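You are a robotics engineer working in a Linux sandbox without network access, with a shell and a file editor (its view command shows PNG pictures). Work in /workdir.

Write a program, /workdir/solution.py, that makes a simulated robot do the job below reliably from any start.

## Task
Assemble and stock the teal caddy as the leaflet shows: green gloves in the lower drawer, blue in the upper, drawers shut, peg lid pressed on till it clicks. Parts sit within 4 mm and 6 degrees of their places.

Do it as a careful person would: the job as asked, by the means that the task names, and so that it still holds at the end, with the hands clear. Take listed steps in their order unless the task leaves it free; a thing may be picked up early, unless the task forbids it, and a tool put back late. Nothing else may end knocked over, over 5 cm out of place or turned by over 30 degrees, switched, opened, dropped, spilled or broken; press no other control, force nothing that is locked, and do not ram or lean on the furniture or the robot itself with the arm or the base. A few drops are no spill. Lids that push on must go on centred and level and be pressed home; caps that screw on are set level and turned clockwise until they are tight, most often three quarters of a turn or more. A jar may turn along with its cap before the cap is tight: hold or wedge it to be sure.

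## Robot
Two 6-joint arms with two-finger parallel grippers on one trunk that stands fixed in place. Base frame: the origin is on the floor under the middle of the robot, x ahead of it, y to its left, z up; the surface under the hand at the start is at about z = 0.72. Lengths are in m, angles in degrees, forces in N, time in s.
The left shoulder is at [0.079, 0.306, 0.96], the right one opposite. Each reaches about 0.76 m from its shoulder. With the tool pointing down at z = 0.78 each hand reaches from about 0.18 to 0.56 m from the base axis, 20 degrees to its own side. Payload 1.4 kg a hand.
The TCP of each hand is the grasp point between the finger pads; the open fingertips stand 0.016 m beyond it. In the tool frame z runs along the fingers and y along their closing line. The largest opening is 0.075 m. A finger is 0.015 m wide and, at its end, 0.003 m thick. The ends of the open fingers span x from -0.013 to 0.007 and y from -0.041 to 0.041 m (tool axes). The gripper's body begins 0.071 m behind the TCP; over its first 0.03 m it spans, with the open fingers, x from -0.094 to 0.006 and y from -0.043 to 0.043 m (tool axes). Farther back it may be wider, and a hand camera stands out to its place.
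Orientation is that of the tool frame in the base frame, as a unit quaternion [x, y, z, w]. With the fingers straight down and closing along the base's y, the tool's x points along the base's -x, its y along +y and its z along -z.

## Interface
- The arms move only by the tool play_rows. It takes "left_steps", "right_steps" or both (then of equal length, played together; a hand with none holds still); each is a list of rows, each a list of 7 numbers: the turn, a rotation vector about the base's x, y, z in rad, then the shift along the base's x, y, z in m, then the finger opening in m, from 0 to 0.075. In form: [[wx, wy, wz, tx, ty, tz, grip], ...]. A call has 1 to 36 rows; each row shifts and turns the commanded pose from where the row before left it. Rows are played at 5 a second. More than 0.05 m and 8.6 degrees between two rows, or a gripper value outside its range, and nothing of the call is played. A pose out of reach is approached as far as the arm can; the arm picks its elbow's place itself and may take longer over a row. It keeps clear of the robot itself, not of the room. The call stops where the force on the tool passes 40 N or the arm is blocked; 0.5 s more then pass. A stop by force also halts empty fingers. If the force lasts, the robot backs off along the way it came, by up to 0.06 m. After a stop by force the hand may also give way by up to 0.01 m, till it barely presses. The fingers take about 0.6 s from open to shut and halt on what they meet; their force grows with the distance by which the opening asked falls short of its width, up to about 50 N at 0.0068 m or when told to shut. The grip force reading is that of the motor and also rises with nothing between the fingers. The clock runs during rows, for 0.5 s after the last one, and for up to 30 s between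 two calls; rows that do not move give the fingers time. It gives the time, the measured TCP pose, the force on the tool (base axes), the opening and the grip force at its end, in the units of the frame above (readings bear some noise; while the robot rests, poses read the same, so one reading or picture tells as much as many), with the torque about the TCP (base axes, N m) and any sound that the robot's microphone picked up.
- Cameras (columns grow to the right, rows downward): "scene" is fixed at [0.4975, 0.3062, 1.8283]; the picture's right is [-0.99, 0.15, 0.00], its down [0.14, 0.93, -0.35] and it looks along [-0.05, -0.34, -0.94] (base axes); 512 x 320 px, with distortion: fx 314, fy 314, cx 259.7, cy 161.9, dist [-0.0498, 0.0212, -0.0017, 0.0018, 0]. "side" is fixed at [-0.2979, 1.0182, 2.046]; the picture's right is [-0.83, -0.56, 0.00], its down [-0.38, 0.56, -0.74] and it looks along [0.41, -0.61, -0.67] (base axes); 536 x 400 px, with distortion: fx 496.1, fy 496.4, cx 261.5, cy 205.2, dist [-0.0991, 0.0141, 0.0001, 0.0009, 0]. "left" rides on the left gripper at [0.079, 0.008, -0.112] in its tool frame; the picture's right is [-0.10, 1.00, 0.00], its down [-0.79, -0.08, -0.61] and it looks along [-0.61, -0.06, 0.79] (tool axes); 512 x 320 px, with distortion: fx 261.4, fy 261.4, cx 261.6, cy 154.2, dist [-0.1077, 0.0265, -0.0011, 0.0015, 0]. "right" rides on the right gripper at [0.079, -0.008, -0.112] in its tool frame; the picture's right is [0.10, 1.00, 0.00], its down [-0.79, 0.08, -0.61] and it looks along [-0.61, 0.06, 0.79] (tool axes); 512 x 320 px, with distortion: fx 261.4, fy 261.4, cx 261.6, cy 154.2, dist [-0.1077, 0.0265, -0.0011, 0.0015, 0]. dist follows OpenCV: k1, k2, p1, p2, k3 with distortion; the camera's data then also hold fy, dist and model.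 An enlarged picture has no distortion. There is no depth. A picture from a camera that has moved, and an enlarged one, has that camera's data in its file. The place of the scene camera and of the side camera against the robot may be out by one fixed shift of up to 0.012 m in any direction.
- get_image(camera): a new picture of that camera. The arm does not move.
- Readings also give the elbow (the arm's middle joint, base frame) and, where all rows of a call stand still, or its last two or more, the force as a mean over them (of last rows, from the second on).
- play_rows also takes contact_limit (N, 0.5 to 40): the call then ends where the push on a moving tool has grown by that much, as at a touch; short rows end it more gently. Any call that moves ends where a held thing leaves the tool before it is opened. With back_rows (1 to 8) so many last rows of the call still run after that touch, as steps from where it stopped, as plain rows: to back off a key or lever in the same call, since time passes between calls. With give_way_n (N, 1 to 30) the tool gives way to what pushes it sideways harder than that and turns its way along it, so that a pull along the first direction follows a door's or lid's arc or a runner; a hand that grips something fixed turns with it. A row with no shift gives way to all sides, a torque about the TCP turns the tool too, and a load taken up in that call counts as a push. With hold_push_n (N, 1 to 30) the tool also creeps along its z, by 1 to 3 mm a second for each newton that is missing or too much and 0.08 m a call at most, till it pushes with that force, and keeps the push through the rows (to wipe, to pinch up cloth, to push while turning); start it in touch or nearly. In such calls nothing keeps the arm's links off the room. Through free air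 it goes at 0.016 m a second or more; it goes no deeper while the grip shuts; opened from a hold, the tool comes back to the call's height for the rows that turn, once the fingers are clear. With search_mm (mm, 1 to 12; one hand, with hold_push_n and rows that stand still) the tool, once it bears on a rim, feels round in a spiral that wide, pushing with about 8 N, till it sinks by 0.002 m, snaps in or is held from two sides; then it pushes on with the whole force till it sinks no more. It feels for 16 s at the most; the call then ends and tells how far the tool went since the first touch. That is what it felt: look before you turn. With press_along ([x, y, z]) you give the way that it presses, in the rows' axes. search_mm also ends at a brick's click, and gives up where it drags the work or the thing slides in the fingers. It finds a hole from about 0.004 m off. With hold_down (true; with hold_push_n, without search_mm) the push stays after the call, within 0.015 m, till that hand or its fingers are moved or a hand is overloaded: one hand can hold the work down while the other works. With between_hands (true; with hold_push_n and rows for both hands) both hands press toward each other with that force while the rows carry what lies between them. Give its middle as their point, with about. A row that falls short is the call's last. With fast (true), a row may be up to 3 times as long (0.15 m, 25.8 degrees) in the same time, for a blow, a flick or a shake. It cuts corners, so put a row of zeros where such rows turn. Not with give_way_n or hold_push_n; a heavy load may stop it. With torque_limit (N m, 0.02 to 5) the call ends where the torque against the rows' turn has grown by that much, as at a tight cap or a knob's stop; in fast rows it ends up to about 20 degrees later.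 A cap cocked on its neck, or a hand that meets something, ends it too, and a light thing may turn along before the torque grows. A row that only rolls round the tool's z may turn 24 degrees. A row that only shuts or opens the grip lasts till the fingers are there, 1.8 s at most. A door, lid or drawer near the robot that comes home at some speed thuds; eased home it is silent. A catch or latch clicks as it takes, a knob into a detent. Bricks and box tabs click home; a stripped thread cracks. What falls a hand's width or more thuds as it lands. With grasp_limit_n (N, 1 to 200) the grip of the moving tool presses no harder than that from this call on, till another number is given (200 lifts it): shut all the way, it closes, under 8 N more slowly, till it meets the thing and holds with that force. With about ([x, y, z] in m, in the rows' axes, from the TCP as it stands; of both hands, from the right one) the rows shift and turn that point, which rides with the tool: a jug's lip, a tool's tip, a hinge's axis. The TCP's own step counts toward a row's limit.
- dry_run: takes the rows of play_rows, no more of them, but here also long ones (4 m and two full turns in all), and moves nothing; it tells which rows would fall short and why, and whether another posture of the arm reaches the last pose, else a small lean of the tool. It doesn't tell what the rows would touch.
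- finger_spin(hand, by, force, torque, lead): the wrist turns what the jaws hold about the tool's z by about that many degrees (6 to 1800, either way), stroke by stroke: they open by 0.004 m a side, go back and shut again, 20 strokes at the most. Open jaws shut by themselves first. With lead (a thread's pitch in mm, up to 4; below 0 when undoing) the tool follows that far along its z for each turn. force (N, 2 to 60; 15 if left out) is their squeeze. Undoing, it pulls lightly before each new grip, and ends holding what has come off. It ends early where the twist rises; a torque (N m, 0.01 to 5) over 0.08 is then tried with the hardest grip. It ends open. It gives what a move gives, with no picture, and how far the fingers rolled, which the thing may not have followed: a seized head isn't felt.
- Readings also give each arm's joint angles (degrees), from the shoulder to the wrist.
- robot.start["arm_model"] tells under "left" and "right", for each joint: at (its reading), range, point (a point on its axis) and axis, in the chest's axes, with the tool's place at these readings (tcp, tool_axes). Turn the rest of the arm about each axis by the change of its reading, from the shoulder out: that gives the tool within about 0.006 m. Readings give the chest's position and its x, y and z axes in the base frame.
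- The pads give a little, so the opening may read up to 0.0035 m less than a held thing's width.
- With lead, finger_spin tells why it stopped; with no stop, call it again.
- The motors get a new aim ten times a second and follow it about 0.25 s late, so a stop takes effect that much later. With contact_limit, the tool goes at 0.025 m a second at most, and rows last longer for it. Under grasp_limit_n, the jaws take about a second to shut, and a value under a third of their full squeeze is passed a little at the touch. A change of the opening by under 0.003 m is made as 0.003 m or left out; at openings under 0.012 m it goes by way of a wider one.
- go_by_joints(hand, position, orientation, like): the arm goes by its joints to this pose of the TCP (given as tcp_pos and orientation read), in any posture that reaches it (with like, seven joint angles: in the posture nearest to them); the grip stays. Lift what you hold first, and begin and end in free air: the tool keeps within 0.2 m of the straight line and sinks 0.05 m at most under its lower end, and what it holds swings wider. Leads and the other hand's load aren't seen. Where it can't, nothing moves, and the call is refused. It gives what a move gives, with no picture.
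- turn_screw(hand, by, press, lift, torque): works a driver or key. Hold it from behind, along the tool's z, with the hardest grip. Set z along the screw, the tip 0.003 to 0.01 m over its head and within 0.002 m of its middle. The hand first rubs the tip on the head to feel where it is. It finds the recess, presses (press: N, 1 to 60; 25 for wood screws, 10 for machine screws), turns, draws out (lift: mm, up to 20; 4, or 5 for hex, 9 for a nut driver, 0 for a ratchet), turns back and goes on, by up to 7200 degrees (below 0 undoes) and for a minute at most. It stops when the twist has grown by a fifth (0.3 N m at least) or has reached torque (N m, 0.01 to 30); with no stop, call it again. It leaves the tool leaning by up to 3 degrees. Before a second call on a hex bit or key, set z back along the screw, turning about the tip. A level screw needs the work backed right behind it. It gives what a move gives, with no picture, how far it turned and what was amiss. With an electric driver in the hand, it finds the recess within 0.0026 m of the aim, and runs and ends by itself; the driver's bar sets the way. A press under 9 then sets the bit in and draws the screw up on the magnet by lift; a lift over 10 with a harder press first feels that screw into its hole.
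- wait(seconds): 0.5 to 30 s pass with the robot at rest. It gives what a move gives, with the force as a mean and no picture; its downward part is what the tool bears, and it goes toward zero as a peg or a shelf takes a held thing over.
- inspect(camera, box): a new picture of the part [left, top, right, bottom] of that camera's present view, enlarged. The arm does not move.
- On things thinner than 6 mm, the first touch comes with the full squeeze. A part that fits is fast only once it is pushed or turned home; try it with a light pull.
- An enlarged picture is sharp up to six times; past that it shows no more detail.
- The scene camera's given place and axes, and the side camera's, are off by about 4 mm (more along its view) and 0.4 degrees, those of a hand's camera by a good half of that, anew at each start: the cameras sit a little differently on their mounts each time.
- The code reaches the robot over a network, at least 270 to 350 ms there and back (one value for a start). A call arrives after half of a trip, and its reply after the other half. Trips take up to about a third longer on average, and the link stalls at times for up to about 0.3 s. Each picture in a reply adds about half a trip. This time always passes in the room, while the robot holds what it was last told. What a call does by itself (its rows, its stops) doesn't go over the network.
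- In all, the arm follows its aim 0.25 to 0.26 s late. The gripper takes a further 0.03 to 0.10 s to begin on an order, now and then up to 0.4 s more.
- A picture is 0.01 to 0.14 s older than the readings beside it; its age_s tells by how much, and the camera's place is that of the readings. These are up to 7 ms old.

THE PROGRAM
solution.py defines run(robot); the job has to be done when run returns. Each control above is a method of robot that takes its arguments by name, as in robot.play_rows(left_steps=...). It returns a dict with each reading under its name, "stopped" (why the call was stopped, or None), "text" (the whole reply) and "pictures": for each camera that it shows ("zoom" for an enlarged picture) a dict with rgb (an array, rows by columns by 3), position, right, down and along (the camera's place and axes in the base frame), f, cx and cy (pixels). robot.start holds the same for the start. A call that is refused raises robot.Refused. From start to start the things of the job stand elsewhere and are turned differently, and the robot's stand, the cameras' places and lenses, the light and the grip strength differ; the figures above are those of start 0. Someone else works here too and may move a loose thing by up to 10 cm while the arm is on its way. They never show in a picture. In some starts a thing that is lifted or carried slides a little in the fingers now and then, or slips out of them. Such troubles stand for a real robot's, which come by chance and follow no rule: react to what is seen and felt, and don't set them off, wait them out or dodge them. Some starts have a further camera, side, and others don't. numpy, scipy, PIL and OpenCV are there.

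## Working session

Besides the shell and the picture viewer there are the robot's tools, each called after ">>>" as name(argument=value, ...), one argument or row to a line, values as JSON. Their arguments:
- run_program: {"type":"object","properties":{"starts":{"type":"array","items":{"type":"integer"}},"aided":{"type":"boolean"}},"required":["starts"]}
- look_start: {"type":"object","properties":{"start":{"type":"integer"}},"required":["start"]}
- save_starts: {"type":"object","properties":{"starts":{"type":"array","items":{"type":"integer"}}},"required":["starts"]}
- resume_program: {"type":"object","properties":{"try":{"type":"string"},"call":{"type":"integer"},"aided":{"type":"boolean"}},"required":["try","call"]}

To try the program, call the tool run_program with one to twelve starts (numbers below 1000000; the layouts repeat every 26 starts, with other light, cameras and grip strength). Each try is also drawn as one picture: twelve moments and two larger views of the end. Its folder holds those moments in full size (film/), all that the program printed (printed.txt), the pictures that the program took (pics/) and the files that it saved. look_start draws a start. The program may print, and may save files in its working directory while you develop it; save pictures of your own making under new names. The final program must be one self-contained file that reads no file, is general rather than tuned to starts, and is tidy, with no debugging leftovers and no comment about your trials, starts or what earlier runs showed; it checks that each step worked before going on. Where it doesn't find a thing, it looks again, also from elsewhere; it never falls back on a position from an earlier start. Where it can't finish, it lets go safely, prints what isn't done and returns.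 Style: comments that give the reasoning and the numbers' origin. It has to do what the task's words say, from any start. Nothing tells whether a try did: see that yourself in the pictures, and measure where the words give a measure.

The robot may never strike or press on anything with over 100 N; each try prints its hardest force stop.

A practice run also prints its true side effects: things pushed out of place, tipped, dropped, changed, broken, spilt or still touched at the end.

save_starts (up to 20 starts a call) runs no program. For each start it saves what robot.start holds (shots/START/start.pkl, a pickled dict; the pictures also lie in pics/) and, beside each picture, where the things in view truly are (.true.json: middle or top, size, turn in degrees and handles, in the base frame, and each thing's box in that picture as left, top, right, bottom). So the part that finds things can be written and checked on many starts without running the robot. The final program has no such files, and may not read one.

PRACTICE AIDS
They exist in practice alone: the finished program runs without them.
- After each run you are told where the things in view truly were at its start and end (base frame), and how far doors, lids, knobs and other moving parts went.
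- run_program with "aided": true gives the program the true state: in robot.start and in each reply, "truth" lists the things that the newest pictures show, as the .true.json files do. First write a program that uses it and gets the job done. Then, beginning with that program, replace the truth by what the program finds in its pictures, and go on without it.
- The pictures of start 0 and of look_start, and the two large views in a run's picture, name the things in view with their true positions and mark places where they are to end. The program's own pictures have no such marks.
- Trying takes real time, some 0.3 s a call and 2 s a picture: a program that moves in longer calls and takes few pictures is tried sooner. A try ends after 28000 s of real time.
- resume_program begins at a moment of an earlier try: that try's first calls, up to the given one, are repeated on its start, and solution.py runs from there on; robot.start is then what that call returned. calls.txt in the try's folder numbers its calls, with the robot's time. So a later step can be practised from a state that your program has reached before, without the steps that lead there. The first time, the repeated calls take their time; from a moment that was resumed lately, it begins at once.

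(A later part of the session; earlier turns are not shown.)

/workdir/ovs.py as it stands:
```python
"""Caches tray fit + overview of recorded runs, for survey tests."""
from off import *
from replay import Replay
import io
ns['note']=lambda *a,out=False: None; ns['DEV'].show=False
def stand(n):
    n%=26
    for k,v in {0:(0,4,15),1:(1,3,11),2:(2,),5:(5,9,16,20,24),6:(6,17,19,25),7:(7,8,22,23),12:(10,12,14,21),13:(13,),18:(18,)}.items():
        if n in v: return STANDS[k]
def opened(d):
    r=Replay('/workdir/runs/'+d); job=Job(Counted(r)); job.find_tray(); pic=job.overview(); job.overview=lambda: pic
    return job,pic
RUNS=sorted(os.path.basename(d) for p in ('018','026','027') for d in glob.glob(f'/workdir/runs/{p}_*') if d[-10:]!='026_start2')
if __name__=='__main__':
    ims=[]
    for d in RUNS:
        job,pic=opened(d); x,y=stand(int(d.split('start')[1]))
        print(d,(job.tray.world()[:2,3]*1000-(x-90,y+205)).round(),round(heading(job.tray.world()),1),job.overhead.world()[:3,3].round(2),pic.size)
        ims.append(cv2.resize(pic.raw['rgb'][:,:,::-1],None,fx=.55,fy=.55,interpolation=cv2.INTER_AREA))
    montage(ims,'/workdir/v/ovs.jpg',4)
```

```bash
cd /workdir && sed -n 1,270p src/job.py
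```

```text
# ---------------------------------------------------------------- the ways to fit a part

class Fitting:
    """Brings a part to its seat. Offsets are poses of the part in the seat's frame."""

    LEAD = np.eye(4)
    # How far (mm, degrees) a part may be seen to sit from its seat along and about each axis.
    LEEWAY = [7, 7, 5, 8, 8, 180]

    def __init__(self, bench, step, arm, part, grasp, width, seat, offsets):
        self.bench, self.step, self.arm, self.part, self.grasp, self.width = bench, step, arm, part, grasp, width
        self.seat, self.offsets, self.last = seat, offsets, offsets[-1]

    @staticmethod
    def ways(step):
        """The ways to end the step, each as a cost, a turn of the seat, and the offsets that the hand has to reach."""
        turns = range(0, 360, 10) if YAWS[step.kind] == [0] else (0, 180)
        return [(0.3 * (yaw != 0), turn(z=yaw), [shift(0, 0, 70), np.eye(4)]) for yaw in turns]

    def carry_out(self):
        bench, arm, part = self.bench, self.arm, self.part
        arm.heard = ''
        bench.use(arm, bench.watcher)
        self.watch()
        if not arm.held:
            bench.pick(arm, part, self.grasp, self.width)
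        try:
            self.insert()
        except Trouble:
            self.withdraw()
            raise
        bench.let_go(arm, bench.caddy)
        self.leave()
        self.check()

    def watch(self):
        poses = [self.bench.caddy.world() @ self.seat @ T for T in (*self.offsets[:2], self.last)]
        self.bench.watch(self.arm, self.part, poses[1], [T @ self.grasp for T in [self.part.world()] + poses])

    def tool(self, offset):
        return self.bench.caddy.world() @ self.seat @ offset @ inv(self.part.local)

    def offset(self):
        return inv(self.bench.caddy.world() @ self.seat) @ self.part.world()

    def error(self, offset):
        """The part's shift (mm) and turn (degrees) from this offset, at the end that leads."""
        return twist_between(offset @ self.LEAD, self.offset() @ self.LEAD) * np.repeat([1000, 180 / math.pi], 3)

    def see(self):
        self.bench.look(self.arm, self.part, self.bench.caddy)
        note('  at', self.error(np.eye(4)), 'in hand', tw(np.eye(4), self.part.local @ self.grasp), true_of(self.part))  #dev

    def go(self, *offsets, pace=3, free=False):
        self.bench.go(self.arm, *map(self.tool, offsets), pace=pace, learn=Arm.LAG * free)

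    def arrive(self, offset):
        self.bench.travel(self.arm, self.tool(offset))
        self.see()

    def steer(self, offset, within):
        """Goes to an offset in free air and looks, till the part is within these errors of it."""
        for _ in range(4):
            if (np.abs(self.error(offset)) < within).all():
                break
            self.go(offset, pace=4, free=True)
            self.see()

    def clear_height(self):
        """How far over its seat the part is above all that stands round it (mm)."""
        seat = self.bench.caddy.world() @ self.seat
        return 1000 * self.bench.relief().rise([seat], self.part.skin(), 7)[0]

    def insert(self):
        """The part is first steered above the bin's walls, which are 62 mm high, and looked at again on its way down.

        It is let go 2 mm over the floor: as a floor takes its weight, the soft wrist swings it forward by up to 5 mm.
        """
        last = max(1000 * self.last[2, 3], 2)
        top = max(self.clear_height(), last + 5, 67 - 1000 * self.seat[2, 3])
        self.arrive(shift(0, 0, top + 20))
        for height, within in [(top, 2)] + [(h, 3) for h in (50, 14) if last + 8 < h < top - 8] + [(last, 1.5)]:
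            self.steer(shift(0, 0, height), [within, within, 2 * within, 2, 2, 180])
            if self.error(shift(0, 0, height))[2] > 6:
                raise Trouble('the part rests on something above its place')

    def withdraw(self):
        """Frees the part, so that the hand can rise with it."""

    def leave(self):
        self.bench.go(self.arm, shift(0, 0, 35) @ self.arm.tool.world(), pace=6)

    def is_seen(self):
        """Looks for the part at its seat; where it is hidden or doesn't fit, also from two better places."""
        bench, arm, part, views, hits = self.bench, self.arm, self.part, None, []
        for k in 0, 6, None:
            bench.belief.put(part, self.seat, bench.caddy, spreads(1, 1))
            # Deep in the bin few edges show, so views that tell too little are taken together.
            hits = np.r_[hits if len(hits) < TELLING else [], bench.glance(arm, part, bench.caddy).get(part, [])]
            note('check', self.step.name, self.error(np.eye(4)), f'{support(hits):.2f}/{len(hits)}', true_of(part))  #dev
            if (len(hits) >= TELLING or k is None) and support(hits) > bench.belief.bar + 0.05:
                return True
            if k is not None:
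                bench.use(arm)
                views = views or bench.views(arm, part, bench.caddy.world() @ self.seat)[0]
                bench.travel(arm, views[k % len(views)])
        return False

    def sits_right(self):
        return (np.abs(self.error(np.eye(4))) < self.LEEWAY).all()

    def check(self):
        """A part that isn't seen is searched for on the tray next; one that sits badly is taken up again."""
        if not self.is_seen():
            self.bench.lose(self.part)
            raise Trouble('the part is not seen in its place')
        if not self.sits_right():
            raise Trouble('the part does not sit right')


class Gloves(Fitting):
    """The hand is wider than the tower, so it lets the bundle go as low as it gets. Anywhere on the drawer's floor will do."""

    LEEWAY = [20, 20, 10, 15, 15, 180]

    @staticmethod
    def ways(step):
        return [(0.1 * (yaw != 0) + h / 30, turn(z=yaw), [shift(0, 0, 110 - 1000 * step.seat[2, 3]), shift(0, 0, h)])
                for yaw in (0, 180) for h in range(0, 73, 4)]

    def watch(self):
        self.bench.use(self.arm)


class Plate(Fitting):
    """A divider has 1 mm of play each way. Its far corner goes in first and finds the far wall by touch."""

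    LEEWAY = [3.5, 3, 3, 6, 4, 4]

    @staticmethod
    def ways(step):
        """At full stretch the long one is leant toward the robot, set as deep as its play allows, and left to slide down."""
        near, _, ribs = step.heights
        leans = [(0, 0)] + [(4, ribs - 14), (7, ribs - 8)] * (step.kind == 'long')
        return [(0.3 * (lean > 0) + lean / 15, np.eye(4), [shift(x, 0, z) @ turn(x=-lean) for x, z in ((-8, near + 20), (0, ribs), (0, last))])
                for lean, last in leans]

    def at(self, along, across, height, pitch=0.0):
        half = 1000 * self.part.high[0]
        return shift(along - half, across, height) @ pose(self.last[:3, :3]) @ turn(y=pitch) @ shift(half, 0, 0)

    def feet(self):
        """The two lower corners in the seat's frame (mm)."""
        return 1000 * apply(self.offset(), [(self.part.low[0], 0, 0), (self.part.high[0], 0, 0)])

    def sink(self, height, pitch, below):
        """Goes down to this height; while the plate stays on a wall or rib, rubs it round till it drops in."""
        self.go(self.at(1, 0, height, pitch), pace=2.5)
        for radius in 1.5, 2.5, 3.5, None:
            self.see()
            if self.feet()[:, 2].max() < below:
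                return np.abs(self.feet()[:, 1]).max() < 3
            if radius:
                note('  rub', radius)  #dev
                turns = np.arange(17) * math.pi / 4
                self.go(*[self.at(0.5 + 0.6 * radius * math.sin(a / 2), radius * math.sin(a), height, pitch) for a in turns], pace=5)
        return False

    def insert(self):
        near, far, ribs = self.step.heights
        last = 1000 * self.last[2, 3]
        # The far corner has to be 4 mm under the far wall's top while the near one is 4 mm over the near wall's.
        pitch = max(1.5, math.degrees((near + 8 - far) / (2000 * self.part.high[0])))
        self.arrive(self.at(-9, 0, near + 20))
        for _ in range(3):
            self.steer(self.at(-5, 0, near + 4, pitch), [2.5, 1, 2.5, 1, 1, 0.8])
            self.go(self.at(1.5, 0, near + 3, pitch), self.at(1.5, 0, near - 2, min(pitch, 3)), pace=2)
            if self.sink(ribs - 8, 0.5, ribs - 4) and self.sink(last - 2.5, 0, last + 3.5):
                return
            self.go(self.at(0, 0, near + 6), pace=4)
        raise Trouble('the divider does not go into its slots')

    def withdraw(self):
        near = self.step.heights[0]
        if self.arm.is_holding() and self.feet()[:, 2].min() < near + 10 and np.abs(self.error(np.eye(4))[:2]).max() < 15:
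            self.go(self.at(0, 0, near + 6), self.at(-9, 0, near + 20), pace=4)


class Drawer(Fitting):
    """A drawer has 2 mm of play to each side, and the lower one 2.5 mm in height: too little to aim at.

    So it comes askew and its right corner goes in first, clear of wall and rail. Then floor and wall guide it.
    """

    LEAD, LEEWAY = shift(73, 0, 0), [3, 3.5, 3, 4, 4, 4]
    # This far out the middle of its nose is at the tower's mouth. Askew by so many degrees, its corner is 6.5 mm farther on.
    MOUTH, SKEW = -147, 8
    # The part of the tray that it sweeps, in the caddy's frame.
    LANE = Solid([(x, y, z) for x, y in ((-75, 25), (-75, 136), (-232, 114), (-232, 5)) for z in (0, 3)], WHITE)

    @classmethod
    def at(cls, x, y, height, skew=0.0, pitch=0.0):
        return shift(x, y, height) @ cls.LEAD @ turn(z=skew) @ turn(y=pitch) @ inv(cls.LEAD)

    @classmethod
    def ways(cls, step):
        return [(0, np.eye(4), [cls.at(cls.MOUTH + x, y, height, cls.SKEW, 1.5) for x, y, height in ((-16, 10, 30), (-12, 10, 3), (1, -4, 0))]
                 + [np.eye(4)])]

    def is_in(self):
        x, y, z = self.error(np.eye(4))[:3]
        return x > self.MOUTH + 9 and abs(y) < 6 and abs(z) < 8

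    def enter(self):
        """The soft arm is led 3 mm past the floor and 6 mm past the wall, which takes about half a newton."""
        lift, rest = self.step.heights
        skewed = lambda x, y, height, pitch=1.5: self.at(self.MOUTH + x, y, height, self.SKEW, pitch)
        self.arrive(skewed(-18, 10, lift + 20, 4))
        for _ in range(3):
            self.steer(skewed(-12, 10, lift), [3, 2.5, 3, 1, 1.5, 1.5])
            self.go(skewed(1.5, 10, lift), pace=3, free=True)
            self.see()
            if self.error(skewed(0, 10, lift))[0] < -2:
                self.go(skewed(3, 10, lift), pace=3)
            self.go(skewed(2, 10, rest), skewed(2, -8, rest), self.at(self.MOUTH + 14, -8, rest, self.SKEW - 3, 1),
                    self.at(self.MOUTH + 30, -2, 0, 0, 0.5), pace=2.5)
            self.see()
            if self.is_in():
                return
            self.go(skewed(-14, 0, lift), pace=4)
        raise Trouble('the drawer does not go into the tower')

    def insert(self):
        if not self.is_in():
            self.enter()
        for x in -60, -10, 1, 2.5:
            if self.error(np.eye(4))[0] < min(x, -1.2):
                self.go(self.at(x, 0, 0.6), pace=5)
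                self.see()

    def withdraw(self):
        if self.arm.is_holding() and self.MOUTH - 10 < self.error(np.eye(4))[0] and abs(self.error(np.eye(4))[1:3]).max() < 15:
            self.go(self.at(self.MOUTH - 14, 0, 0.8), pace=5)

    def leave(self):
        back = self.bench.caddy.world()[:3, :3] @ (-15, 0, 25)
        self.bench.go(self.arm, shift(*back) @ self.arm.tool.world(), pace=5)


class Lid(Fitting):
    @staticmethod
    def ways(step):
        return [(0.3 * (yaw != 0), turn(z=yaw), [shift(0, 0, 50), shift(0, 0, 10), np.eye(4)]) for yaw in (0, 180)]

    def insert(self):
        """Its plug has half a millimetre of play. While that stays on the rim, 4.5 mm high, it is drawn across its place."""
        self.arrive(shift(0, 0, 30))
        for force in 17, 20, 23:
            self.steer(shift(0, 0, 10), [1.2, 1.2, 3, 0.8, 0.8, 0.7])
            self.go(shift(0, 0, -3), pace=2)
            for _ in range(3):
                self.see()
                x, y, z = self.error(np.eye(4))[:3]
                if z < 3.2 and math.hypot(x, y) < 2:
                    break
                self.go(*[shift(-0.7 * x + a, -0.7 * y + b, 0) for a, b in ((0, 0), (2, 2), (-2, 2), (-2, -2), (2, -2))], shift(0, 0, -3), pace=2)
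            self.arm.press(np.array([0, 0, -force]))
            if 'snap' in self.arm.heard:
```

```bash
cd /workdir && sed -n 271,510p src/job.py; cat src/rescue.py
```

```text
                return
        raise Trouble('the lid does not click')

    def check(self):
        """The click tells more than a picture, and a lid that has clicked must not be pulled at."""
        if 'snap' in self.arm.heard:
            return self.bench.belief.put(self.part, self.seat, self.bench.caddy, spreads(0.5, 0.3))
        super().check()
        raise Trouble('the lid has not clicked')


# ---------------------------------------------------------------- the leaflet

class Step:
    def __init__(self, name, kind, seat, fitting=Fitting, heights=()):
        self.name, self.kind, self.seat, self.fitting, self.heights = name, kind, seat, fitting, heights


# Seats are in the caddy's frame. A divider's heights over its seat: the near wall, the far wall, the highest ribs.
# A drawer's: as its corner goes in, and as it moves over to the wall (the upper one has to stay above the rail).
STEPS = [
    Step('the long divider', 'long', shift(0, -51, 3) @ turn(z=90), Plate, (56.4, 101.5, 45.6)),
    Step('the back divider', 'short', shift(37, -51, 3), Plate, (58, 58.6, 34)),
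    Step('the front right divider', 'short', shift(-37, -77, 3), Plate, (36.3, 58, 28)),
    Step('the front left divider', 'short', shift(-37, -25, 3), Plate, (36.3, 58, 28)),
    Step('the lower drawer', 'drawer', shift(-0.7, 77.5, 3), Drawer, (7, -3)),
    Step('the green gloves', 'green', shift(1, 77.5, 6), Gloves),
    Step('the upper drawer', 'drawer', shift(-0.7, 77.5, 52.7), Drawer, (10, 10)),
    Step('the blue gloves', 'blue', shift(-1, 77.5, 55.7), Gloves),
    Step('the peg lid', 'lid', shift(0, 77.5, 100), Lid),
    Step('the tape roll', 'tape', shift(0, 77.5, 107.6)),
    Step('the purple gauze roll', 'purple', shift(-37, -103, 3)),
    Step('the yellow tub', 'yellow', shift(-37, -51, 3)),
    Step('the brown bottle', 'brown', shift(-37, 1, 3)),
    Step('the red carton', 'red', shift(37, -90, 3)),
    Step('the pink bottle', 'pink', shift(37, -12, 3))]

# The arms work best with the caddy here. For a drawer it is farther off, or the hand's camera would meet the trunk.
HANDY = dict(long=(0.565, -0.03), short=(0.565, -0.03), drawer=(0.585, -0.03))
ATTEMPTS = 6


class Job(Bench):
    def __init__(self, robot):
        super().__init__(robot)
        self.done, self.fitting, self.origin = {}, None, None

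    def unfitted(self):
        return [t for t in self.things if all(t is not fitting.part for fitting in self.done.values())]

    def plan(self, step):
        """The best part, arm, grasp and way for a step, as their worth and a fitting."""
        ways, relief = step.fitting.ways(step), self.relief()
        poses = [[self.caddy.world() @ step.seat @ S @ offset for offset in offsets] for _, S, offsets in ways]
        best = (NO_PLAN, None)
        parts = [t for t in self.unfitted() if t.kind == step.kind]
        # A part that is held, or sits badly in the caddy, has to come first.
        for part, arm in itertools.product([t for t in parts if t.parent] or parts, [a for a in self.arms if a.held] or self.arms):
            value, way, grasp, width = Choice(arm, part, relief).best(poses, [way[0] for way in ways], relief)
            others = Relief([t for t in self.loose() if t not in (self.caddy, part)], self.tray)
            if value > best[0] and others.rise(poses[way], part.skin(), 2).max() < 0.004:
                best = (value, step.fitting(self, step, arm, part, grasp, width, step.seat @ ways[way][1], ways[way][2]))
        return best

    def worth_at(self, thing, place, step):
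        """The worth of the best plan for a step, if a thing stood at this place."""
        state = thing.state()
        thing.restore((place, None))
        value = self.plan(step)[0]
        thing.restore(state)
        return value

    def places(self, solids, yaws, spots):
        """Of these spots and turns, those to which the caddy can be slid without these solids touching anything."""
        relief, here = self.relief(self.caddy), self.caddy.world()
        spots = [T for T in spots if self.is_free(relief, [pose(None, (here[:3, 3] + T[:3, 3]) / 2)], solids[:1], 0)[0]]
        found = []
        for yaw in yaws:
            poses = [T @ turn(z=yaw) for T in spots]
            free = np.flatnonzero(self.is_free(relief, poses, solids, 4))
            spots, found = [spots[i] for i in free], found + [poses[i] for i in free]
        return found

    @staticmethod
    def is_free(relief, poses, solids, gap):
        """For each pose, whether nothing stands on the tray within this gap of the solids' foot."""
        points = skin(solids, 0.004)
        return relief.rise(poses, points[points[:, 2] < 0.001] + (0, 0, 0.002 + gap / 1000), gap) < 0

    def arrange(self, step):
        """Slides the caddy as near to its handy place as it may go, with a free lane before the tower.

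        Only a divider may call for another place. The long one stands across the arm, so that the hand can't
        lean out to it unless the caddy is turned.
        """
        floor, here = SHAPES['caddy'][1], self.caddy.world()
        # The caddy may end 50 mm from where it stood.
        spots = [pose(None, X) for X in grid(pose(None, self.origin), 44, 44) if np.linalg.norm(X - self.origin) < 0.0435]
        place = min(self.places([floor, Drawer.LANE], [0], spots), default=here,
                    key=lambda T: np.linalg.norm((T[:2, 3] - HANDY[step.kind]) * (2, 1)))
        near = (np.abs(here[:2, 3] - place[:2, 3]) < (0.012, 0.02)).all() and abs(heading(here)) < 3
        if near and (step.kind in PLATES or self.is_free(self.relief(self.caddy), [here], [Drawer.LANE], 0)[0]):
            place = here
        if step.kind in PLATES and self.worth_at(self.caddy, place, step) < 0.55:
            others = self.places([floor], range(0, -25, -2) if step.kind == 'long' else [0], spots)
            # The wrist is about 0.17 m behind the divider's middle; what counts is its distance from the shoulder.
            others.sort(key=lambda T: np.linalg.norm(apply(T @ step.seat, (-0.17, 0, 0))[:2] - self.arms[1].chain.point[0, :2]))
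            place = max([place, here] + others[:10], key=lambda T: self.worth_at(self.caddy, T, step) + 0.15 * (T is here))
        if place is not here:
            self.slide(place)

    def shunt(self, thing, step):
        """Sets a thing down on a free spot nearby, such that the step can be done. Tells whether there is one."""
        choices = [Choice(arm, thing, self.relief()) for arm in self.arms if thing is arm.held or not (arm.held or thing.is_held())]
        if not any(len(choice.grasps) for choice in choices):
            return False
        relief = self.relief(thing)
        relief.add(self.caddy.world(), Drawer.LANE)
        spots = sorted(grid(self.tray.world(), 165, 365, 22), key=lambda X: np.linalg.norm(X - thing.world()[:3, 3]))
        places = np.array([pose(None, X) for X in spots])
        places = places[self.is_free(relief, places, thing.solids, 14)]
        places = places[[k * (k + 1) // 2 for k in range(14) if k * (k + 1) // 2 < len(places)]]
        ways, costs = [[shift(0, 0, 50) @ T, T] for T in places], [-self.worth_at(thing, T, step) for T in places]
        value, way, grasp, width, arm = max(((*choice.best(ways, costs, relief), choice.arm) for choice in choices), key=lambda best: best[0])
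        if value < NO_PLAN / 2:
            return False
        note('shunt', thing.kind, arm.hand, value, thing.world()[:2, 3] * 1000, 'to', places[way][:2, 3] * 1000, 'at', grasp[:3, 3] * 1000)  #dev
        self.use(arm)
        if not arm.held:
            self.pick(arm, thing, grasp, width)
        self.set_down(arm, places[way])
        return True

    def make_room(self, step):
        """Someone may have moved things so that no grasp serves both to pick the part up and to fit it.

        Then the part is set elsewhere, or else what stands in its way. Dividers stand only in their holders.
        """
        movable = [t for t in self.unfitted() if t.kind in YAWS and t.kind not in (*PLATES, 'caddy')]
        for thing in sorted(movable, key=lambda t: t.kind != step.kind):
            if (thing.kind == step.kind or self.worth_at(thing, np.eye(4), step) > NO_PLAN) and self.shunt(thing, step):
                return

    def recover(self):
        """Notes what has slipped, gets both hands clear and looks at the whole tray afresh."""
        for arm in self.arms:
            if arm.held:
                arm.set_grip(0)
                if not arm.is_holding():
                    self.lose(arm.held)
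            if not arm.held and not arm.parked:
                arm.set_grip(max(arm.opening + 0.007, 0.02))
        before = self.caddy.world()[:3, 3]
        self.survey()
        if self.caddy in self.missing:
            raise Trouble('the caddy is not seen')
        self.origin = self.origin + self.caddy.world()[:3, 3] - before

    def attempt(self, step, last):
        """One try at a step, after the fitting that failed last, if any."""
        if last and (last.part in self.missing or last.part.parent is self.caddy):
            # What slipped and isn't on the tray may have gone into its place.
            if last.part in self.missing:
                self.missing.remove(last.part)
                self.things.append(last.part)
            with contextlib.suppress(Trouble):
                last.check()
                return last
        if step.kind in HANDY and all(t.parent is not self.caddy for t in self.unfitted()):
            self.arrange(step)
        value, self.fitting = self.plan(step)
        if self.fitting is None:
            self.make_room(step)
            value, self.fitting = self.plan(step)
        if self.fitting is None:
            raise Trouble('the part is not seen, or neither arm can bring it to its place')
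        tell_plan(value, self.fitting)  #dev
        self.fitting.carry_out()
        return self.fitting

    def carry_out(self, step):
        self.fitting = None
        for count in range(1, ATTEMPTS + 1):
            # What the scene camera has confirmed may get by with less support: some things show poorly in some light.
            self.belief.bar = BAR - 0.04 * (count - 1)
            try:
                if count > 1:
                    self.recover()
                self.done[step] = self.attempt(step, self.fitting)
                return
            except Trouble as trouble:
                print(f'Attempt {count} at {step.name}: {trouble}.')
                note('TROUBLE', trouble)  #dev
                checkpoint(self, 'trouble')  #dev
        raise Trouble(f'{step.name} could not be fitted')

    def begin(self):
        self.find_tray()
        for least in ALIKE, ALIKE - 0.05, ALIKE - 0.1:
            if self.missing:
                self.survey(least)
        for arm in self.arms:
            self.calibrate(arm)
        self.origin = self.caddy.world()[:3, 3]

    def review(self):
        """Later steps may have shaken a drawer open."""
        for step, fitting in list(self.done.items()):
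            if step.kind == 'drawer' and fitting.is_seen() and not fitting.sits_right():
                del self.done[step]
                self.carry_out(step)

    def finish(self):
        """Sets down what is still held where it was taken from, and takes both hands away."""
        for arm in self.arms:
            if arm.held:
                with contextlib.suppress(Trouble):
                    self.set_down(arm, arm.source)
            if arm.held:
                self.let_go(arm, None)
        for _ in range(2):
            with contextlib.suppress(Trouble):
                self.use()


def run(robot):
    job = Job(robot)
    try:
        job.begin()
        for step in STEPS:
            job.carry_out(step)
        job.review()
    except Trouble as trouble:
        print(f'Giving up, since {trouble}. Not done:', ', '.join(step.name for step in STEPS if step not in job.done))
    finally:
        job.finish()


# ---------------------------------------------------------------- parts that have fallen over

def misfit(seen, expected):
    """From 0 to 1: how unlike tones are to the expected ones. Shadows darken, and strong colours vary more."""
    change = seen - expected
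    light = change[:, 0] / np.where(change[:, 0] < 0, 0.9, 0.4)
    hue = np.linalg.norm(change[:, 1:], axis=1) / (0.15 + 0.6 * np.linalg.norm(expected[:, 1:], axis=1))
    return np.minimum(light ** 2 + hue ** 2, 1)


class Evidence:
    """Rays about step (m) apart through an enlarged picture, with how badly the known scene accounts for each."""

    def __init__(self, picture, scene, middle, step):
        self.eye = picture.node.world()[:3, 3]
        pitch = step * picture.f[0] / np.linalg.norm(middle - self.eye)
        uv = np.dstack(np.meshgrid(*(np.arange(0, n, pitch) for n in picture.size)))
        rays, seen = picture.rays(uv.reshape(-1, 2)), tones(picture.at(uv)).reshape(-1, 3)
        depth, colour, normal, which = cast(self.eye, rays, scene)
        expected = tones(shade(colour, normal))
        # Each known thing gets the cast that it shows, and the brightness of its parts that aren't in shadow.
        casts = {k: np.percentile((seen - expected)[which == k], (80, 50, 50), 0).diagonal() for k in set(which)}
        expected += np.array([casts[k] for k in which])
        seen, expected = seen - casts.get(0, 0), expected - casts.get(0, 0)
        # The known things may be a ray off. Of the room beyond the tray nothing is known.
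        near = [np.roll(expected.reshape(*uv.shape[:2], 3), k, (0, 1)).reshape(-1, 3) for k in itertools.product((-1, 0, 1), repeat=2)]
        odd = np.min([misfit(seen, tone) for tone in near], 0)
        self.rays, self.seen, self.depth, self.odd = (a[which >= 0] for a in (rays, seen, depth, odd))
        self.uv = uv.reshape(-1, 2)[which >= 0]  #dev
        self.area = (1000 * step) ** 2

    def gain(self, thing, T):
        """How many more mm2 of the picture are accounted for with the thing at pose T."""
        way = apply(T, (thing.low + thing.high) / 2) - self.eye
        reach = np.sqrt(max(way @ way - np.sum((thing.high - thing.low) ** 2) / 4, 0))
        i = np.flatnonzero(self.rays @ way > reach)
        depth, colour, normal, which = cast(self.eye, self.rays[i], [Node(T, None, thing.solids)])
        shown = (which == 0) & (depth < self.depth[i])
        return self.area * np.sum(self.odd[i[shown]] - misfit(self.seen[i[shown]], tones(shade(colour[shown], normal[shown]))) - 0.05)

    def clues(self, thing):
        """For each ray, how much better one of the thing's colours accounts for it."""
        colours = {tuple(s.colour * light) for s in thing.solids for light in (0.7, 1)}
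        return np.maximum(self.odd - np.min([misfit(self.seen, tones(np.array([colour]))) for colour in colours], 0) - 0.1, 0)


def fallen_poses(thing, evidences, relief, spots, rounds):
    """Tries a thing in random turns about these spots, and breeds the poses that account best for the pictures.

    Each pose is slid along the first camera's ray till it rests on something. Gives (gain, pose), best first.
    """
    rng, middle = np.random.default_rng(0), pose(None, (thing.low + thing.high) / 2)
    points, eye = skin(thing.solids, 0.008), evidences[0].eye

    def rated(T):
        ray = (eye - T[:3, 3]) / (eye[2] - T[2, 3])
        rise = relief.rise([T @ inv(middle)], points, 0)[0]
        T = pose(None, ray * rise * rng.uniform(0, 1)) @ T
        rise = relief.rise([T @ inv(middle)], points, 0)[0]
        return sum(e.gain(thing, T @ inv(middle)) for e in evidences) - (1000 * rise / 1.5) ** 2, T

    pool = [rated(pose(R, spot)) for R, spot in zip(Rotation.random(len(spots), rng).as_matrix(), spots)]
    for k in range(rounds + 1):
        size, kept = 0.8 ** k, []
        for gain, T in sorted(pool, key=lambda pair: -pair[0]):
            if len(kept) < max(30 * size, 8) and all(max(apart(T, other)) > 25 * size for _, other in kept):
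                kept.append((gain, T))
        if k == rounds:
            return [(gain, T @ inv(middle)) for gain, T in kept]
        pool = kept + [rated(nudged(T, rng.normal(size=6) * size * spreads(6, 18) * rng.uniform(0.2, 1, 6)))
                       for _, T in kept for _ in range(300 // len(kept))]
```

```bash
cd /workdir && cat replay.py; cat src/debug.py; cat t/a.py; cat t/drops.py t/drop1.py; cat ed.py lg.sh; ls runs | tail -30; ls runs/035_start220 | head -30
```

```text
"""replay.py rundir [prof] : runs the present solution.py on the recorded replies"""
import sys,os,pickle,cv2,glob

def records(d):
    out=[]
    with open(d+'/replies.pkl','rb') as f:
        while True:
            try: out.append(pickle.load(f))
            except EOFError: return out
class Replay:
    class Refused(Exception): pass
    def __init__(s,d):
        s.d=d; s.rec=records(d)
        files=[f for f in sorted(glob.glob(d+'/pics/*.png'),key=lambda f:int(os.path.basename(f).split('_')[0])) if not os.path.basename(f).startswith('000')]
        taken=[r[0] for r in s.rec if r[1] in('get_image','inspect')]
        s.files=dict(zip(taken[::-1],files[::-1]))
        s.start=s.fill(s.rec.pop(0))
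    def fill(s,rec):
        n,name,kw,r=rec
        for c,p in r['pictures'].items():
            f=s.files.get(n,f'{s.d}/pics/000_{c}.png')
            if os.path.exists(f): p['rgb']=cv2.imread(f)[:,:,::-1].copy()
        return r
    def __getattr__(s,name):
        def call(**kw):
            # skips surplus moves, repeats missing ones
            if name in('get_image','inspect'):
                while s.rec and s.rec[0][1]!=name: s.last=s.rec.pop(0)
            elif s.rec and s.rec[0][1]!=name: return s.fill(s.last)
            if not s.rec: raise SystemExit
            rec=s.rec.pop(0)
            if name=='play_rows': s.last=rec
            return s.fill(rec)
        return call
if __name__=='__main__':
    d=os.path.abspath(sys.argv[1])
    ns={'__name__':'sol'}; exec(compile(open('/workdir/solution.py').read(),'/workdir/solution.py','exec'),ns)
    os.makedirs('/tmp/rp',exist_ok=True); os.chdir('/tmp/rp'); [os.remove(f) for f in glob.glob('*')]
    r=Replay(d)
    skip=[int(a) for a in sys.argv[2:] if a.isdigit()]
    if skip:
        while r.rec[0][0]<=skip[0]:
            rec=r.rec.pop(0)
            if rec[1]=='play_rows': r.last=rec
        if skip[1:]: r.rec=[x for x in r.rec if x[0]<=skip[1]]
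    if 'prof' in sys.argv:
        import cProfile,pstats
        ns['DEV'].show=False
        pr=cProfile.Profile()
        try: pr.runcall(ns['run'],r)
        except SystemExit: pass
        pstats.Stats(pr).sort_stats('cumtime').print_stats(32)
    else: ns['run'](r)


# ---------------------------------------------------------------- development only
import pickle, sys, types, time, os
np.set_printoptions(precision=2, suppress=True, linewidth=220)
DEV = types.SimpleNamespace(calls=0, truth={}, spent={}, t0=time.time(), show=True, quiet=False)


def note(*a, out=False):
    words = [f'[{DEV.calls}]'] + [f'{x:.2f}' if isinstance(x, (float, np.floating)) else x for x in a]
    with open('log.txt', 'a') as f:
        print(*words, file=f)
    if out:
        print(*words)


def tw(A, B):
    t = twist_between(A, B)
    return np.r_[t[:3] * 1000, np.degrees(t[3:])]


class Counted:
    def __init__(self, robot):
        self.robot, self.start, self.Refused = robot, robot.start, robot.Refused
        self.log('start', {}, self.start)

    def log(self, name, kw, r):
        if type(self.robot).__name__ != 'Replay':
            r = dict(r, pictures={c: {k: v for k, v in p.items() if k != 'rgb'} for c, p in (r.get('pictures') or {}).items()})
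            with open('replies.pkl', 'ab') as f:
                pickle.dump((DEV.calls, name, kw, r), f)

    def __getattr__(self, name):
        def call(**kw):
            t = time.time()
            r = getattr(self.robot, name)(**kw)
            DEV.spent[name] = np.add(DEV.spent.get(name, 0), (1, time.time() - t, max(len(kw.get('left_steps', [])), len(kw.get('right_steps', [])))))
            DEV.calls += 1
            self.log(name, kw, r)
            if r.get('truth'):
                DEV.truth = r['truth']
            return r
        return call


def tell(arm, r):
    text = [l for l in r['text'].splitlines() if any(w in l.lower() for w in ('sound', 'click', 'thud', 'heard', 'felt', 'sank', 'touch', 'reach'))]
    if not DEV.quiet or text or r['stopped']:
        note(' ', arm.hand[0], 'tcp', arm.tool.world()[:3, 3] * 1000, 'lag', (arm.chain.forward(arm.joints.q)[:3, 3] - arm.chain.forward(arm.aim)[:3, 3]) * 1000,
             'F', r[arm.hand + '_ft_force'], 'op', 1000 * arm.opening, r['stopped'] or '', *text)


def show(bench, pics, name, hits=None):
    if hits is not None:
        note('look', name, ' '.join(f"{getattr(t, 'kind', 'hand')}:{support(h):.2f}/{len(h)}" for t, h in hits.items() if len(h) > 8 and 'holder' not in getattr(t, 'kind', '')))
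    if not DEV.show:
        return
    ims, scene = [], bench.scene()
    with open('looks.pkl', 'ab') as f:
        pickle.dump(dict(call=DEV.calls, name=name, truth=DEV.truth, things=[(t.kind, t.world(), t.parent is not None and t.parent is not bench.caddy) for t in scene[:-2]],
                         hands=[(a.tool.world(), a.opening) for a in bench.arms],
                         pics=[dict(p.raw, pose=p.node.world(), rgb=cv2.imencode('.jpg', p.raw['rgb'], [cv2.IMWRITE_JPEG_QUALITY, 96])[1])
                               for p in (pics if isinstance(pics, list) else [pics])]), f)
    for pic in pics if isinstance(pics, list) else [pics]:
        scale = 1.5 if pic.size[1] < 400 else 1
        im = cv2.resize(np.clip(pic.rgb[:, :, ::-1] * 1.3, 0, 255).astype(np.uint8), None, fx=scale, fy=scale, interpolation=cv2.INTER_CUBIC)
        for o in bench.belief.outlines([pic], scene[1:], scene):
            o.measure(3)
            for (u, v), w, s in zip((o.uv + 0.5) * scale - 0.5, o.match(2.0)[1], o.clear):
                cv2.circle(im, (int(round(u)), int(round(v))), 1, (0, 255, 0) if w > 0.25 else ((0, 0, 255) if s else (255, 0, 255)), -1)
        ims.append(im)
    cv2.imwrite(f'o{DEV.calls:03d}_{name}.jpg', np.hstack(ims), [cv2.IMWRITE_JPEG_QUALITY, 88])


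def true_of(part):
    """The truth about a thing; of a Thing, as the believed middle less the true one."""
    name = part if isinstance(part, str) else part.kind
    found = [t for t in DEV.truth or [] if dict(lid='peg lid').get(name, name) in t['name']]
    if isinstance(part, str):
        return [(*(round(1000 * v) for v in t['centre']), t['yaw'], t['tilt']) for t in found]
    middle = apply(part.world(), (part.low + part.high) / 2)
    t = min(found, key=lambda t: np.linalg.norm(middle - t['centre']), default=None)
    return '' if t is None else f"off {np.round(1000 * (middle - t['centre'])).astype(int)} tilt {t['tilt']}"


def tell_plan(value, f):
    g = f.grasp
    note('plan', f.step.name, f.arm.hand, value, 'turn', heading(inv(f.step.seat) @ f.seat), 'last', f.last[2, 3] * 1000, 'at', g[:3, 3] * 1000,
         'azimuth', round(math.degrees(math.atan2(g[1, 2], g[0, 2]))), 'tilt', round(math.degrees(math.acos(-g[2, 2]))))


class Saver(pickle.Pickler):
    def persistent_id(self, obj):
        if isinstance(obj, Counted):
            return ('robot',)
        if isinstance(obj, Step):
            return ('step', STEPS.index(obj))
        if isinstance(obj, type) and globals().get(obj.__name__) is obj and obj is not Rotation:
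            return ('class', obj.__name__)
        return None

    def reducer_override(self, obj):
        if not isinstance(obj, type) and globals().get(type(obj).__name__) is type(obj) and not isinstance(obj, Counted):
            state = {k: v for k, v in obj.__dict__.items()}
            if isinstance(obj, Thing):
                state['solids'] = None
            if isinstance(obj, Picture):
                state['changes'], state['maps'], state['rgb'], state['raw'] = {}, {}, None, None
            if isinstance(obj, Arm):
                state['skins'] = {}
            return object.__new__, (type(obj),), state
        return NotImplemented


def checkpoint(job, name):
    note('checkpoint', name, f'real {time.time() - DEV.t0:.0f} s, cpu {time.process_time():.0f} s', DEV.spent)
    with open(f'ck{DEV.calls:03d}.pkl', 'wb') as f:
        Saver(f).dump(job)


def load_job(path, robot):
    class Loader(pickle.Unpickler):
        def persistent_load(self, pid):
            return robot if pid[0] == 'robot' else STEPS[pid[1]] if pid[0] == 'step' else globals()[pid[1]]
    job = Loader(open(path, 'rb')).load()
    DEV.calls = int(os.path.basename(path)[2:-4])
    for n in job.belief.nodes:
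        if isinstance(n, Thing):
            n.solids, n.round = SHAPES[n.kind], YAWS.get(n.kind) == [0]
    job.belief.bar = BAR
    job.berth = getattr(job, 'berth', BERTH)
    for a in job.arms:
        a.__dict__.pop('held', None)
        a.adrift = getattr(a, 'adrift', False)
        a.back, a.tool.solids = wrist_shape(1000 * a.mount[1, 3]), hand_shape(a.opening)
    return job
def run(robot):
    robot = Counted(robot)
    if RESUME:
        job = load_job(min(RESUME, key=lambda r: abs(r[0] - robot.start['clock']))[1], robot)
    else:
        job = Job(robot)
        job.begin()
    try:
        for step in STEPS[len(job.done):globals().get('UNTIL', 99)]:
            checkpoint(job, step.name)
            job.carry_out(step)
        if 'UNTIL' not in globals():
            checkpoint(job, 'review')
            job.review()
    except Trouble as t:
        note('TROUBLE', t, out=True)
    checkpoint(job, 'end')
    job.finish()
def drop_hook(arm, row):
    """Lets the held thing go at this row of the next long call."""
    def play(rows, **options):
        if len(rows) < 7 or not arm.held:
            return Arm.play(arm, rows, **options)
        del arm.play
        k = min(row, len(rows) - 2)
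        rows = [r if i < k else r[:6] + [min(arm.width + 0.014, 0.075)] for i, r in enumerate(rows[:k + 4])]
        Arm.play(arm, rows)
        Arm.play(arm, [[0] * 7] * 3)
        arm.command, arm.adrift = arm.take(arm.robot.wait(seconds=1)), False
        arm.command = arm.chain.forward(arm.joints.q)
        arm.aim, arm.way, arm.bias, arm.adrift = arm.joints.q, np.zeros(6), np.zeros(6), True
        note('DROPPED at row', k, 'of', len(rows))
        return 'the held thing left the tool'
    arm.play = play


def truths(kind):
    return [(np.round(1000 * np.array(t['centre'])).astype(int).tolist(), t['yaw'], t['tilt']) for t in DEV.truth if dict(lid='peg lid').get(kind, kind) in t['name']]
def run(robot):
    rng = np.random.default_rng(int(abs(robot.start['left_tcp_pos'][1] * 1e4 + robot.start['right_tcp_pos'][2] * 1e6)))
    robot = Counted(robot)
    job = Job(robot)
    job.begin()
    job.arrange(STEPS[0])
    chosen = [STEPS[rng.choice([10, 11, 12, 13, 14])], STEPS[rng.choice([0, 1, 2])], STEPS[rng.choice([4, 5, 8, 9])]]
    for step in chosen:
        try:
            value, f = job.plan(step)
            if f is None:
                note('no plan', step.name, out=True)
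                continue
            job.use(f.arm)
            job.pick(f.arm, f.part, f.grasp, f.width)
            source = f.part.world()[:3, 3]
            drop_hook(f.arm, int(rng.integers(3, 12)))
            job.travel(f.arm, f.tool(f.offsets[0] if len(f.offsets) > 2 else shift(0, 0, 90)))
        except Trouble as t:
            note('TROUBLE', t)
        try:
            where = f.part.world()
            if f.arm.held:
                job.lose(f.part)
            f.arm.set_grip(0.03)
            show(job, job.overview(), 'survey')
            note('fell', step.kind, 'from', source * 1000, 'hand', where[:3, 3] * 1000, 'to', truths(step.kind), out=True)
            checkpoint(job, 'fell')
            t = min([t for t in DEV.truth if dict(lid='peg lid').get(step.kind, step.kind) in t['name']], key=lambda t: np.linalg.norm(t['centre'][:2] - where[:2, 3]) - (t['tilt'] > 3))
            arm = job.arms[int(t['centre'][1] < 0)]
            views = job.views(arm, f.part, pose(None, t['centre']) @ shift(0, 0, -15))[0]
            job.travel(arm, views[0])
            job.glance(arm)
            checkpoint(job, 'view')
        except (Trouble, IndexError, ValueError) as t:
            note('TROUBLE', t)
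    job.use()
"""Helpers for editing the sources: from ed import *"""
def sub(f,a,b,n=1):
    f=f if '/' in f else f'/workdir/src/{f}.py'; s=open(f).read(); assert a in s,(f,a); open(f,'w').write(s.replace(a,b,n))
def span(f,a,b,new):
    f=f if '/' in f else f'/workdir/src/{f}.py'; s=open(f).read(); i=s.index(a); j=s.index(b,i) if b else len(s); open(f,'w').write(s[:i]+new+s[j:])
#!/bin/bash
# lg.sh run [from [to]] : compact log
awk -v a=${2:-0} -v b=${3:-99999} '{ if (match($0,/^\[[0-9]+\]/)) n=substr($0,2,RLENGTH-2)+0; if (n>=a && n<=b) print }' /workdir/runs/$1/log.txt | sed -E 's/  +/ /g; s/\[ /[/g; s/ \]/]/g; s/ lag \[[^]]*\]//; s/ real .*//' | python3 -c "
import sys,re
for l in sys.stdin:
    l=l.rstrip()
    if ' look ' in l and '$V'=='':
        l=' '.join(w for w in l.split() if ':' not in w or float(w.split(':')[1].split('/')[0])<0.5 or w.startswith('caddy'))
    print(re.sub(r'(\d\.\d)\d+',r'\1',l) if ' look ' not in l else l)
" | cut -c1-220
032_start192
032_start195
032_start196
032_start199
032_start200
033_start208
033_start209
033_start210
033_start211
033_start212
033_start213
033_start214
033_start215
033_start216
033_start217
033_start218
033_start219
034_start0
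035_start220
035_start221
035_start222
035_start223
035_start224
035_start225
035_start226
035_start227
035_start228
035_start229
035_start230
035_start231
calls.txt
ck038.pkl
ck040.pkl
ck055.pkl
ck057.pkl
ck073.pkl
ck075.pkl
film
film.png
log.txt
looks.pkl
o006_survey.jpg
o008_left.jpg
o010_left.jpg
o012_left.jpg
o014_left.jpg
o017_right.jpg
o019_right.jpg
o021_right.jpg
o023_right.jpg
o025_right.jpg
o027_right.jpg
o038_survey.jpg
o040_right.jpg
o042_right.jpg
o044_right.jpg
o055_survey.jpg
o057_right.jpg
o060_left.jpg
o062_left.jpg
```

```bash
cd /workdir && cat /tmp/f0.py /tmp/f2.py; cat off.py; cat sv.py
```

```text
import sys,re,pickle,glob,time,os; sys.path.insert(0,'/workdir')
os.environ['OMP_NUM_THREADS']=os.environ['OPENBLAS_NUM_THREADS']='1'
exec(open('/workdir/solution.py').read().replace("open('log.txt', 'a')","open('/tmp/log.txt','a')"))
cv2.setNumThreads(0)
def looks(d):
    f=open(d+'/looks.pkl','rb'); out=[]
    while True:
        try: out.append(pickle.load(f))
        except EOFError: return out
CASES=[(220,55,'long',(552,-148,782),76),(221,53,'red',(514,-361,752),90),(221,71,'short',(487,-235,758),90),(222,80,'drawer',(513,153,776),69),(223,93,'long',(617,-246,765),21),(224,69,'brown',(465,-203,758),53),(224,101,'lid',(617,-204,806),8),(227,80,'long',(665,-294,764),26),(228,86,'short',(611,-80,736),86),(230,82,'short',(671,-85,735),75),(231,83,'short',(513,-102,755),90),(222,60,'short',(385,-85,747),180)]
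def load_case(k):
    s,c,kind,X,tilt=CASES[k]; d=f'/workdir/runs/035_start{s}'
    L=looks(d); i=next(k for k,l in enumerate(L) if l['call']==c and l['name']=='survey')
    job=load_job(f"{d}/ck{L[i+1]['call']:03d}.pkl",None); job.berth=BERTH
    p=L[i]['pics'][0]; over=Picture(dict(p,rgb=cv2.imdecode(p['rgb'],1)),job.overhead); over.detail=detail(over.rgb)
    p=L[i+1]['pics'][0]; K=np.array([[p['f'],0,p['cx']],[0,p['fy'],p['cy']],[0,0,1]]); K2=K.copy(); K2[:2]*=2; K2[1,1]=K2[0,0]
    rgb=cv2.remap(cv2.imdecode(p['rgb'],1),*cv2.initUndistortRectifyMap(K,np.array(p['dist']),None,K2,(1024,640),cv2.CV_32FC1),cv2.INTER_CUBIC)
    arm=next(a for a in job.arms if a.hand==L[i+1]['name'])
    hand=Picture(dict(rgb=rgb,f=K2[0,0],cx=K2[0,2],cy=K2[1,2]),arm.camera)
    thing=[t for t in job.missing if t.kind==kind][-1]
    return job,thing,over,hand,np.array(X)/1000,tilt
exec(open('/tmp/f0.py').read())
def draw(pic,thing,T,X,scene):
    im=np.ascontiguousarray(np.clip(pic.rgb[:,:,::-1]*1.3,0,255).astype(np.uint8))
    o=Outline(pic,Node(T,None,thing.solids),[],5.0)
    for u,v in o.uv: cv2.circle(im,(int(round(u)),int(round(v))),1,(0,0,255),-1)
    c=pic.project(X[None])[0]; r=int(0.09*pic.f[0]/np.linalg.norm(X-pic.node.world()[:3,3]))
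    return cv2.resize(cv2.getRectSubPix(im,(2*r,2*r),tuple(c)),(250,250),interpolation=cv2.INTER_AREA)
def one(k):
    job,thing,over,hand,X,tilt=load_case(k); t0=time.time()
    relief=job.relief(); rng=np.random.default_rng(0); belief=job.belief
    e1=Evidence(over,[job.tray]+job.standing(),X,0.003)
    w=e1.clues(thing)
    P=e1.eye+e1.rays*(e1.depth-0.02)[:,None]
    w=w*np.exp(-np.sum((P-thing.world()[:3,3])[:,:2]**2,1)/(2*0.1**2))
    spots=P[rng.choice(len(P),1200,p=w**2/np.sum(w**2))]
    f1=fallen_poses(thing,[e1],relief,spots,6); t1=time.time()
    mid=lambda T: apply(T,(thing.low+thing.high)/2)
    e2=Evidence(hand,job.scene(),X,0.003)
    f2=fallen_poses(thing,[e1,e2],relief,mid(f1[0][1])+rng.normal(size=(1000,3))*0.008,8); t2=time.time()
    txt=f'{k} {thing.kind} true tilt {tilt} {t1-t0:.0f}s {t2-t1:.0f}s'
    for f in f1,f2:
        txt+='\n    '+' '.join(f'{g:.0f}:{np.round(1000*(mid(T)-X)).astype(int)}/{math.degrees(math.acos(T[2,2])):.0f}' for g,T in f[:4])
    job.things.append(thing); saved=belief.save(); fits=[]
    for g,T in f2:
        belief.put(thing,inv(job.tray.world())@T,job.tray,spreads(4,5),pose(None,(thing.low+thing.high)/2))
        h=belief.register([over,hand],[thing],job.scene()).get(thing,[])
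        fits.append((support(h),len(h),thing.world(),e1.gain(thing,thing.world())+e2.gain(thing,thing.world()))); belief.restore(saved)
    txt+=f'\n  {time.time()-t2:.0f}s '+' '.join(f'{s:.2f}/{n}/{g:.0f}:{np.round(1000*(mid(T)-X)).astype(int)}/{math.degrees(math.acos(T[2,2])):.0f}' for s,n,T,g in fits[:6])
    T=max(fits,key=lambda f:f[0])[2]
    return txt,np.hstack([draw(over,thing,T,X,0),draw(hand,thing,T,X,0)])
tiles=[]
with multiprocessing.Pool(2) as p:
    for txt,im in p.imap(one,range(12)): print(txt,flush=True); tiles.append(im)
cv2.imwrite('/tmp/v1.png',np.vstack([np.hstack(tiles[k:k+3]) for k in range(0,12,3)]))
"""Offline: a Job with things at their true places for a stand (planner tests)."""
import sys; sys.path.insert(0,'/workdir')
from dev import *
import types
ns={'__name__':'sol'}; exec(compile(open('/workdir/solution.py').read(),'/workdir/solution.py','exec'),ns)
os.makedirs('/tmp/rp',exist_ok=True); os.chdir('/tmp/rp')
ns['note']=lambda *a,out=False: print(*[f'{x:.2f}' if isinstance(x,(float,np.floating)) else x for x in a])
globals().update({k:v for k,v in ns.items() if k[:2]!='__'})
STANDS={0:(620,-260),1:(620,-310),2:(670,-360),5:(620,-210),6:(670,-310),7:(670,-210),12:(570,-210),13:(620,-360),18:(570,-260)}
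LAY=dict(caddy=[(-5,193)],long=[(0,0)],short=[(-165,56),(-165,98),(-165,140)],drawer=[(5,403),(5,530)],green=[(-190,535)],blue=[(-190,440)],tape=[(-215,360)],
         pink=[(-140,-125)],red=[(-140,-45)],brown=[(-225,5)],yellow=[(-225,-60)],purple=[(-225,-130)],lid=[(5,-100)])
def make_job(n):
    start=pickle.load(open(f'/workdir/shots/{n}/start.pkl','rb'))
    job=Job(types.SimpleNamespace(start=start)); x0,y0=STANDS[n]
    P=lambda x,y: shift(x0+x,y0+y,724)
    job.tray.local=P(-90,205); lay={k:list(v) for k,v in LAY.items()}
    for t in list(job.missing):
        t.local=P(*lay[t.kind].pop()); job.things.append(t); job.missing.remove(t)
        if t.kind+'_holder' in SHAPES:
            h=job.new(t.kind+'_holder'); h.local=t.local.copy(); job.things.append(h)
    return job
"""sv.py [runs...]: offline survey on recorded pictures; compares with the layout"""
import os; os.environ['OMP_NUM_THREADS']=os.environ['OPENBLAS_NUM_THREADS']='1'
from ovs import *
cv2.setNumThreads(0)
def one(d):
    log=[]; ns['note']=lambda *a,out=False: log.append(a)
    t=time.time(); job,pic=opened(d); job.survey()
    c=job.tray.world(); bad=[m.kind+' missing' for m in job.missing]; low=[]; es=[0]
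    for a in log:
        if a[0]=='found':
            kind,score,p,h=a[1:5]; e=min(np.hypot(*(p-c[:2,3]*1000-np.subtract(q,(-90,205)))) for q in LAY[kind]); low.append((round(float(score),2),kind)); es.append(e)
            if e>9 or (len(YAWS[kind])>1 and abs((h+90)%180-90 if kind not in('drawer','caddy') else h)>4): bad.append(f'{kind} {score:.2f} off {e:.0f} {h:.0f}')
    return ' '.join(map(str,(d,'%.0fs'%(time.time()-t),*[f'{k}:{s}' for s,k in sorted(low)[:3]],bad or '',[(k,round(l,2),round(s,1)) for l,k,s in sorted([(float(a[2]),a[1],float(a[3])) for a in log if a[0]=='left'])[::-1][:2]],'err %.1f'%np.max(es))))
with multiprocessing.Pool(2) as p:
    for l in p.imap(one,sys.argv[1:] or RUNS): print(l,flush=True)
```

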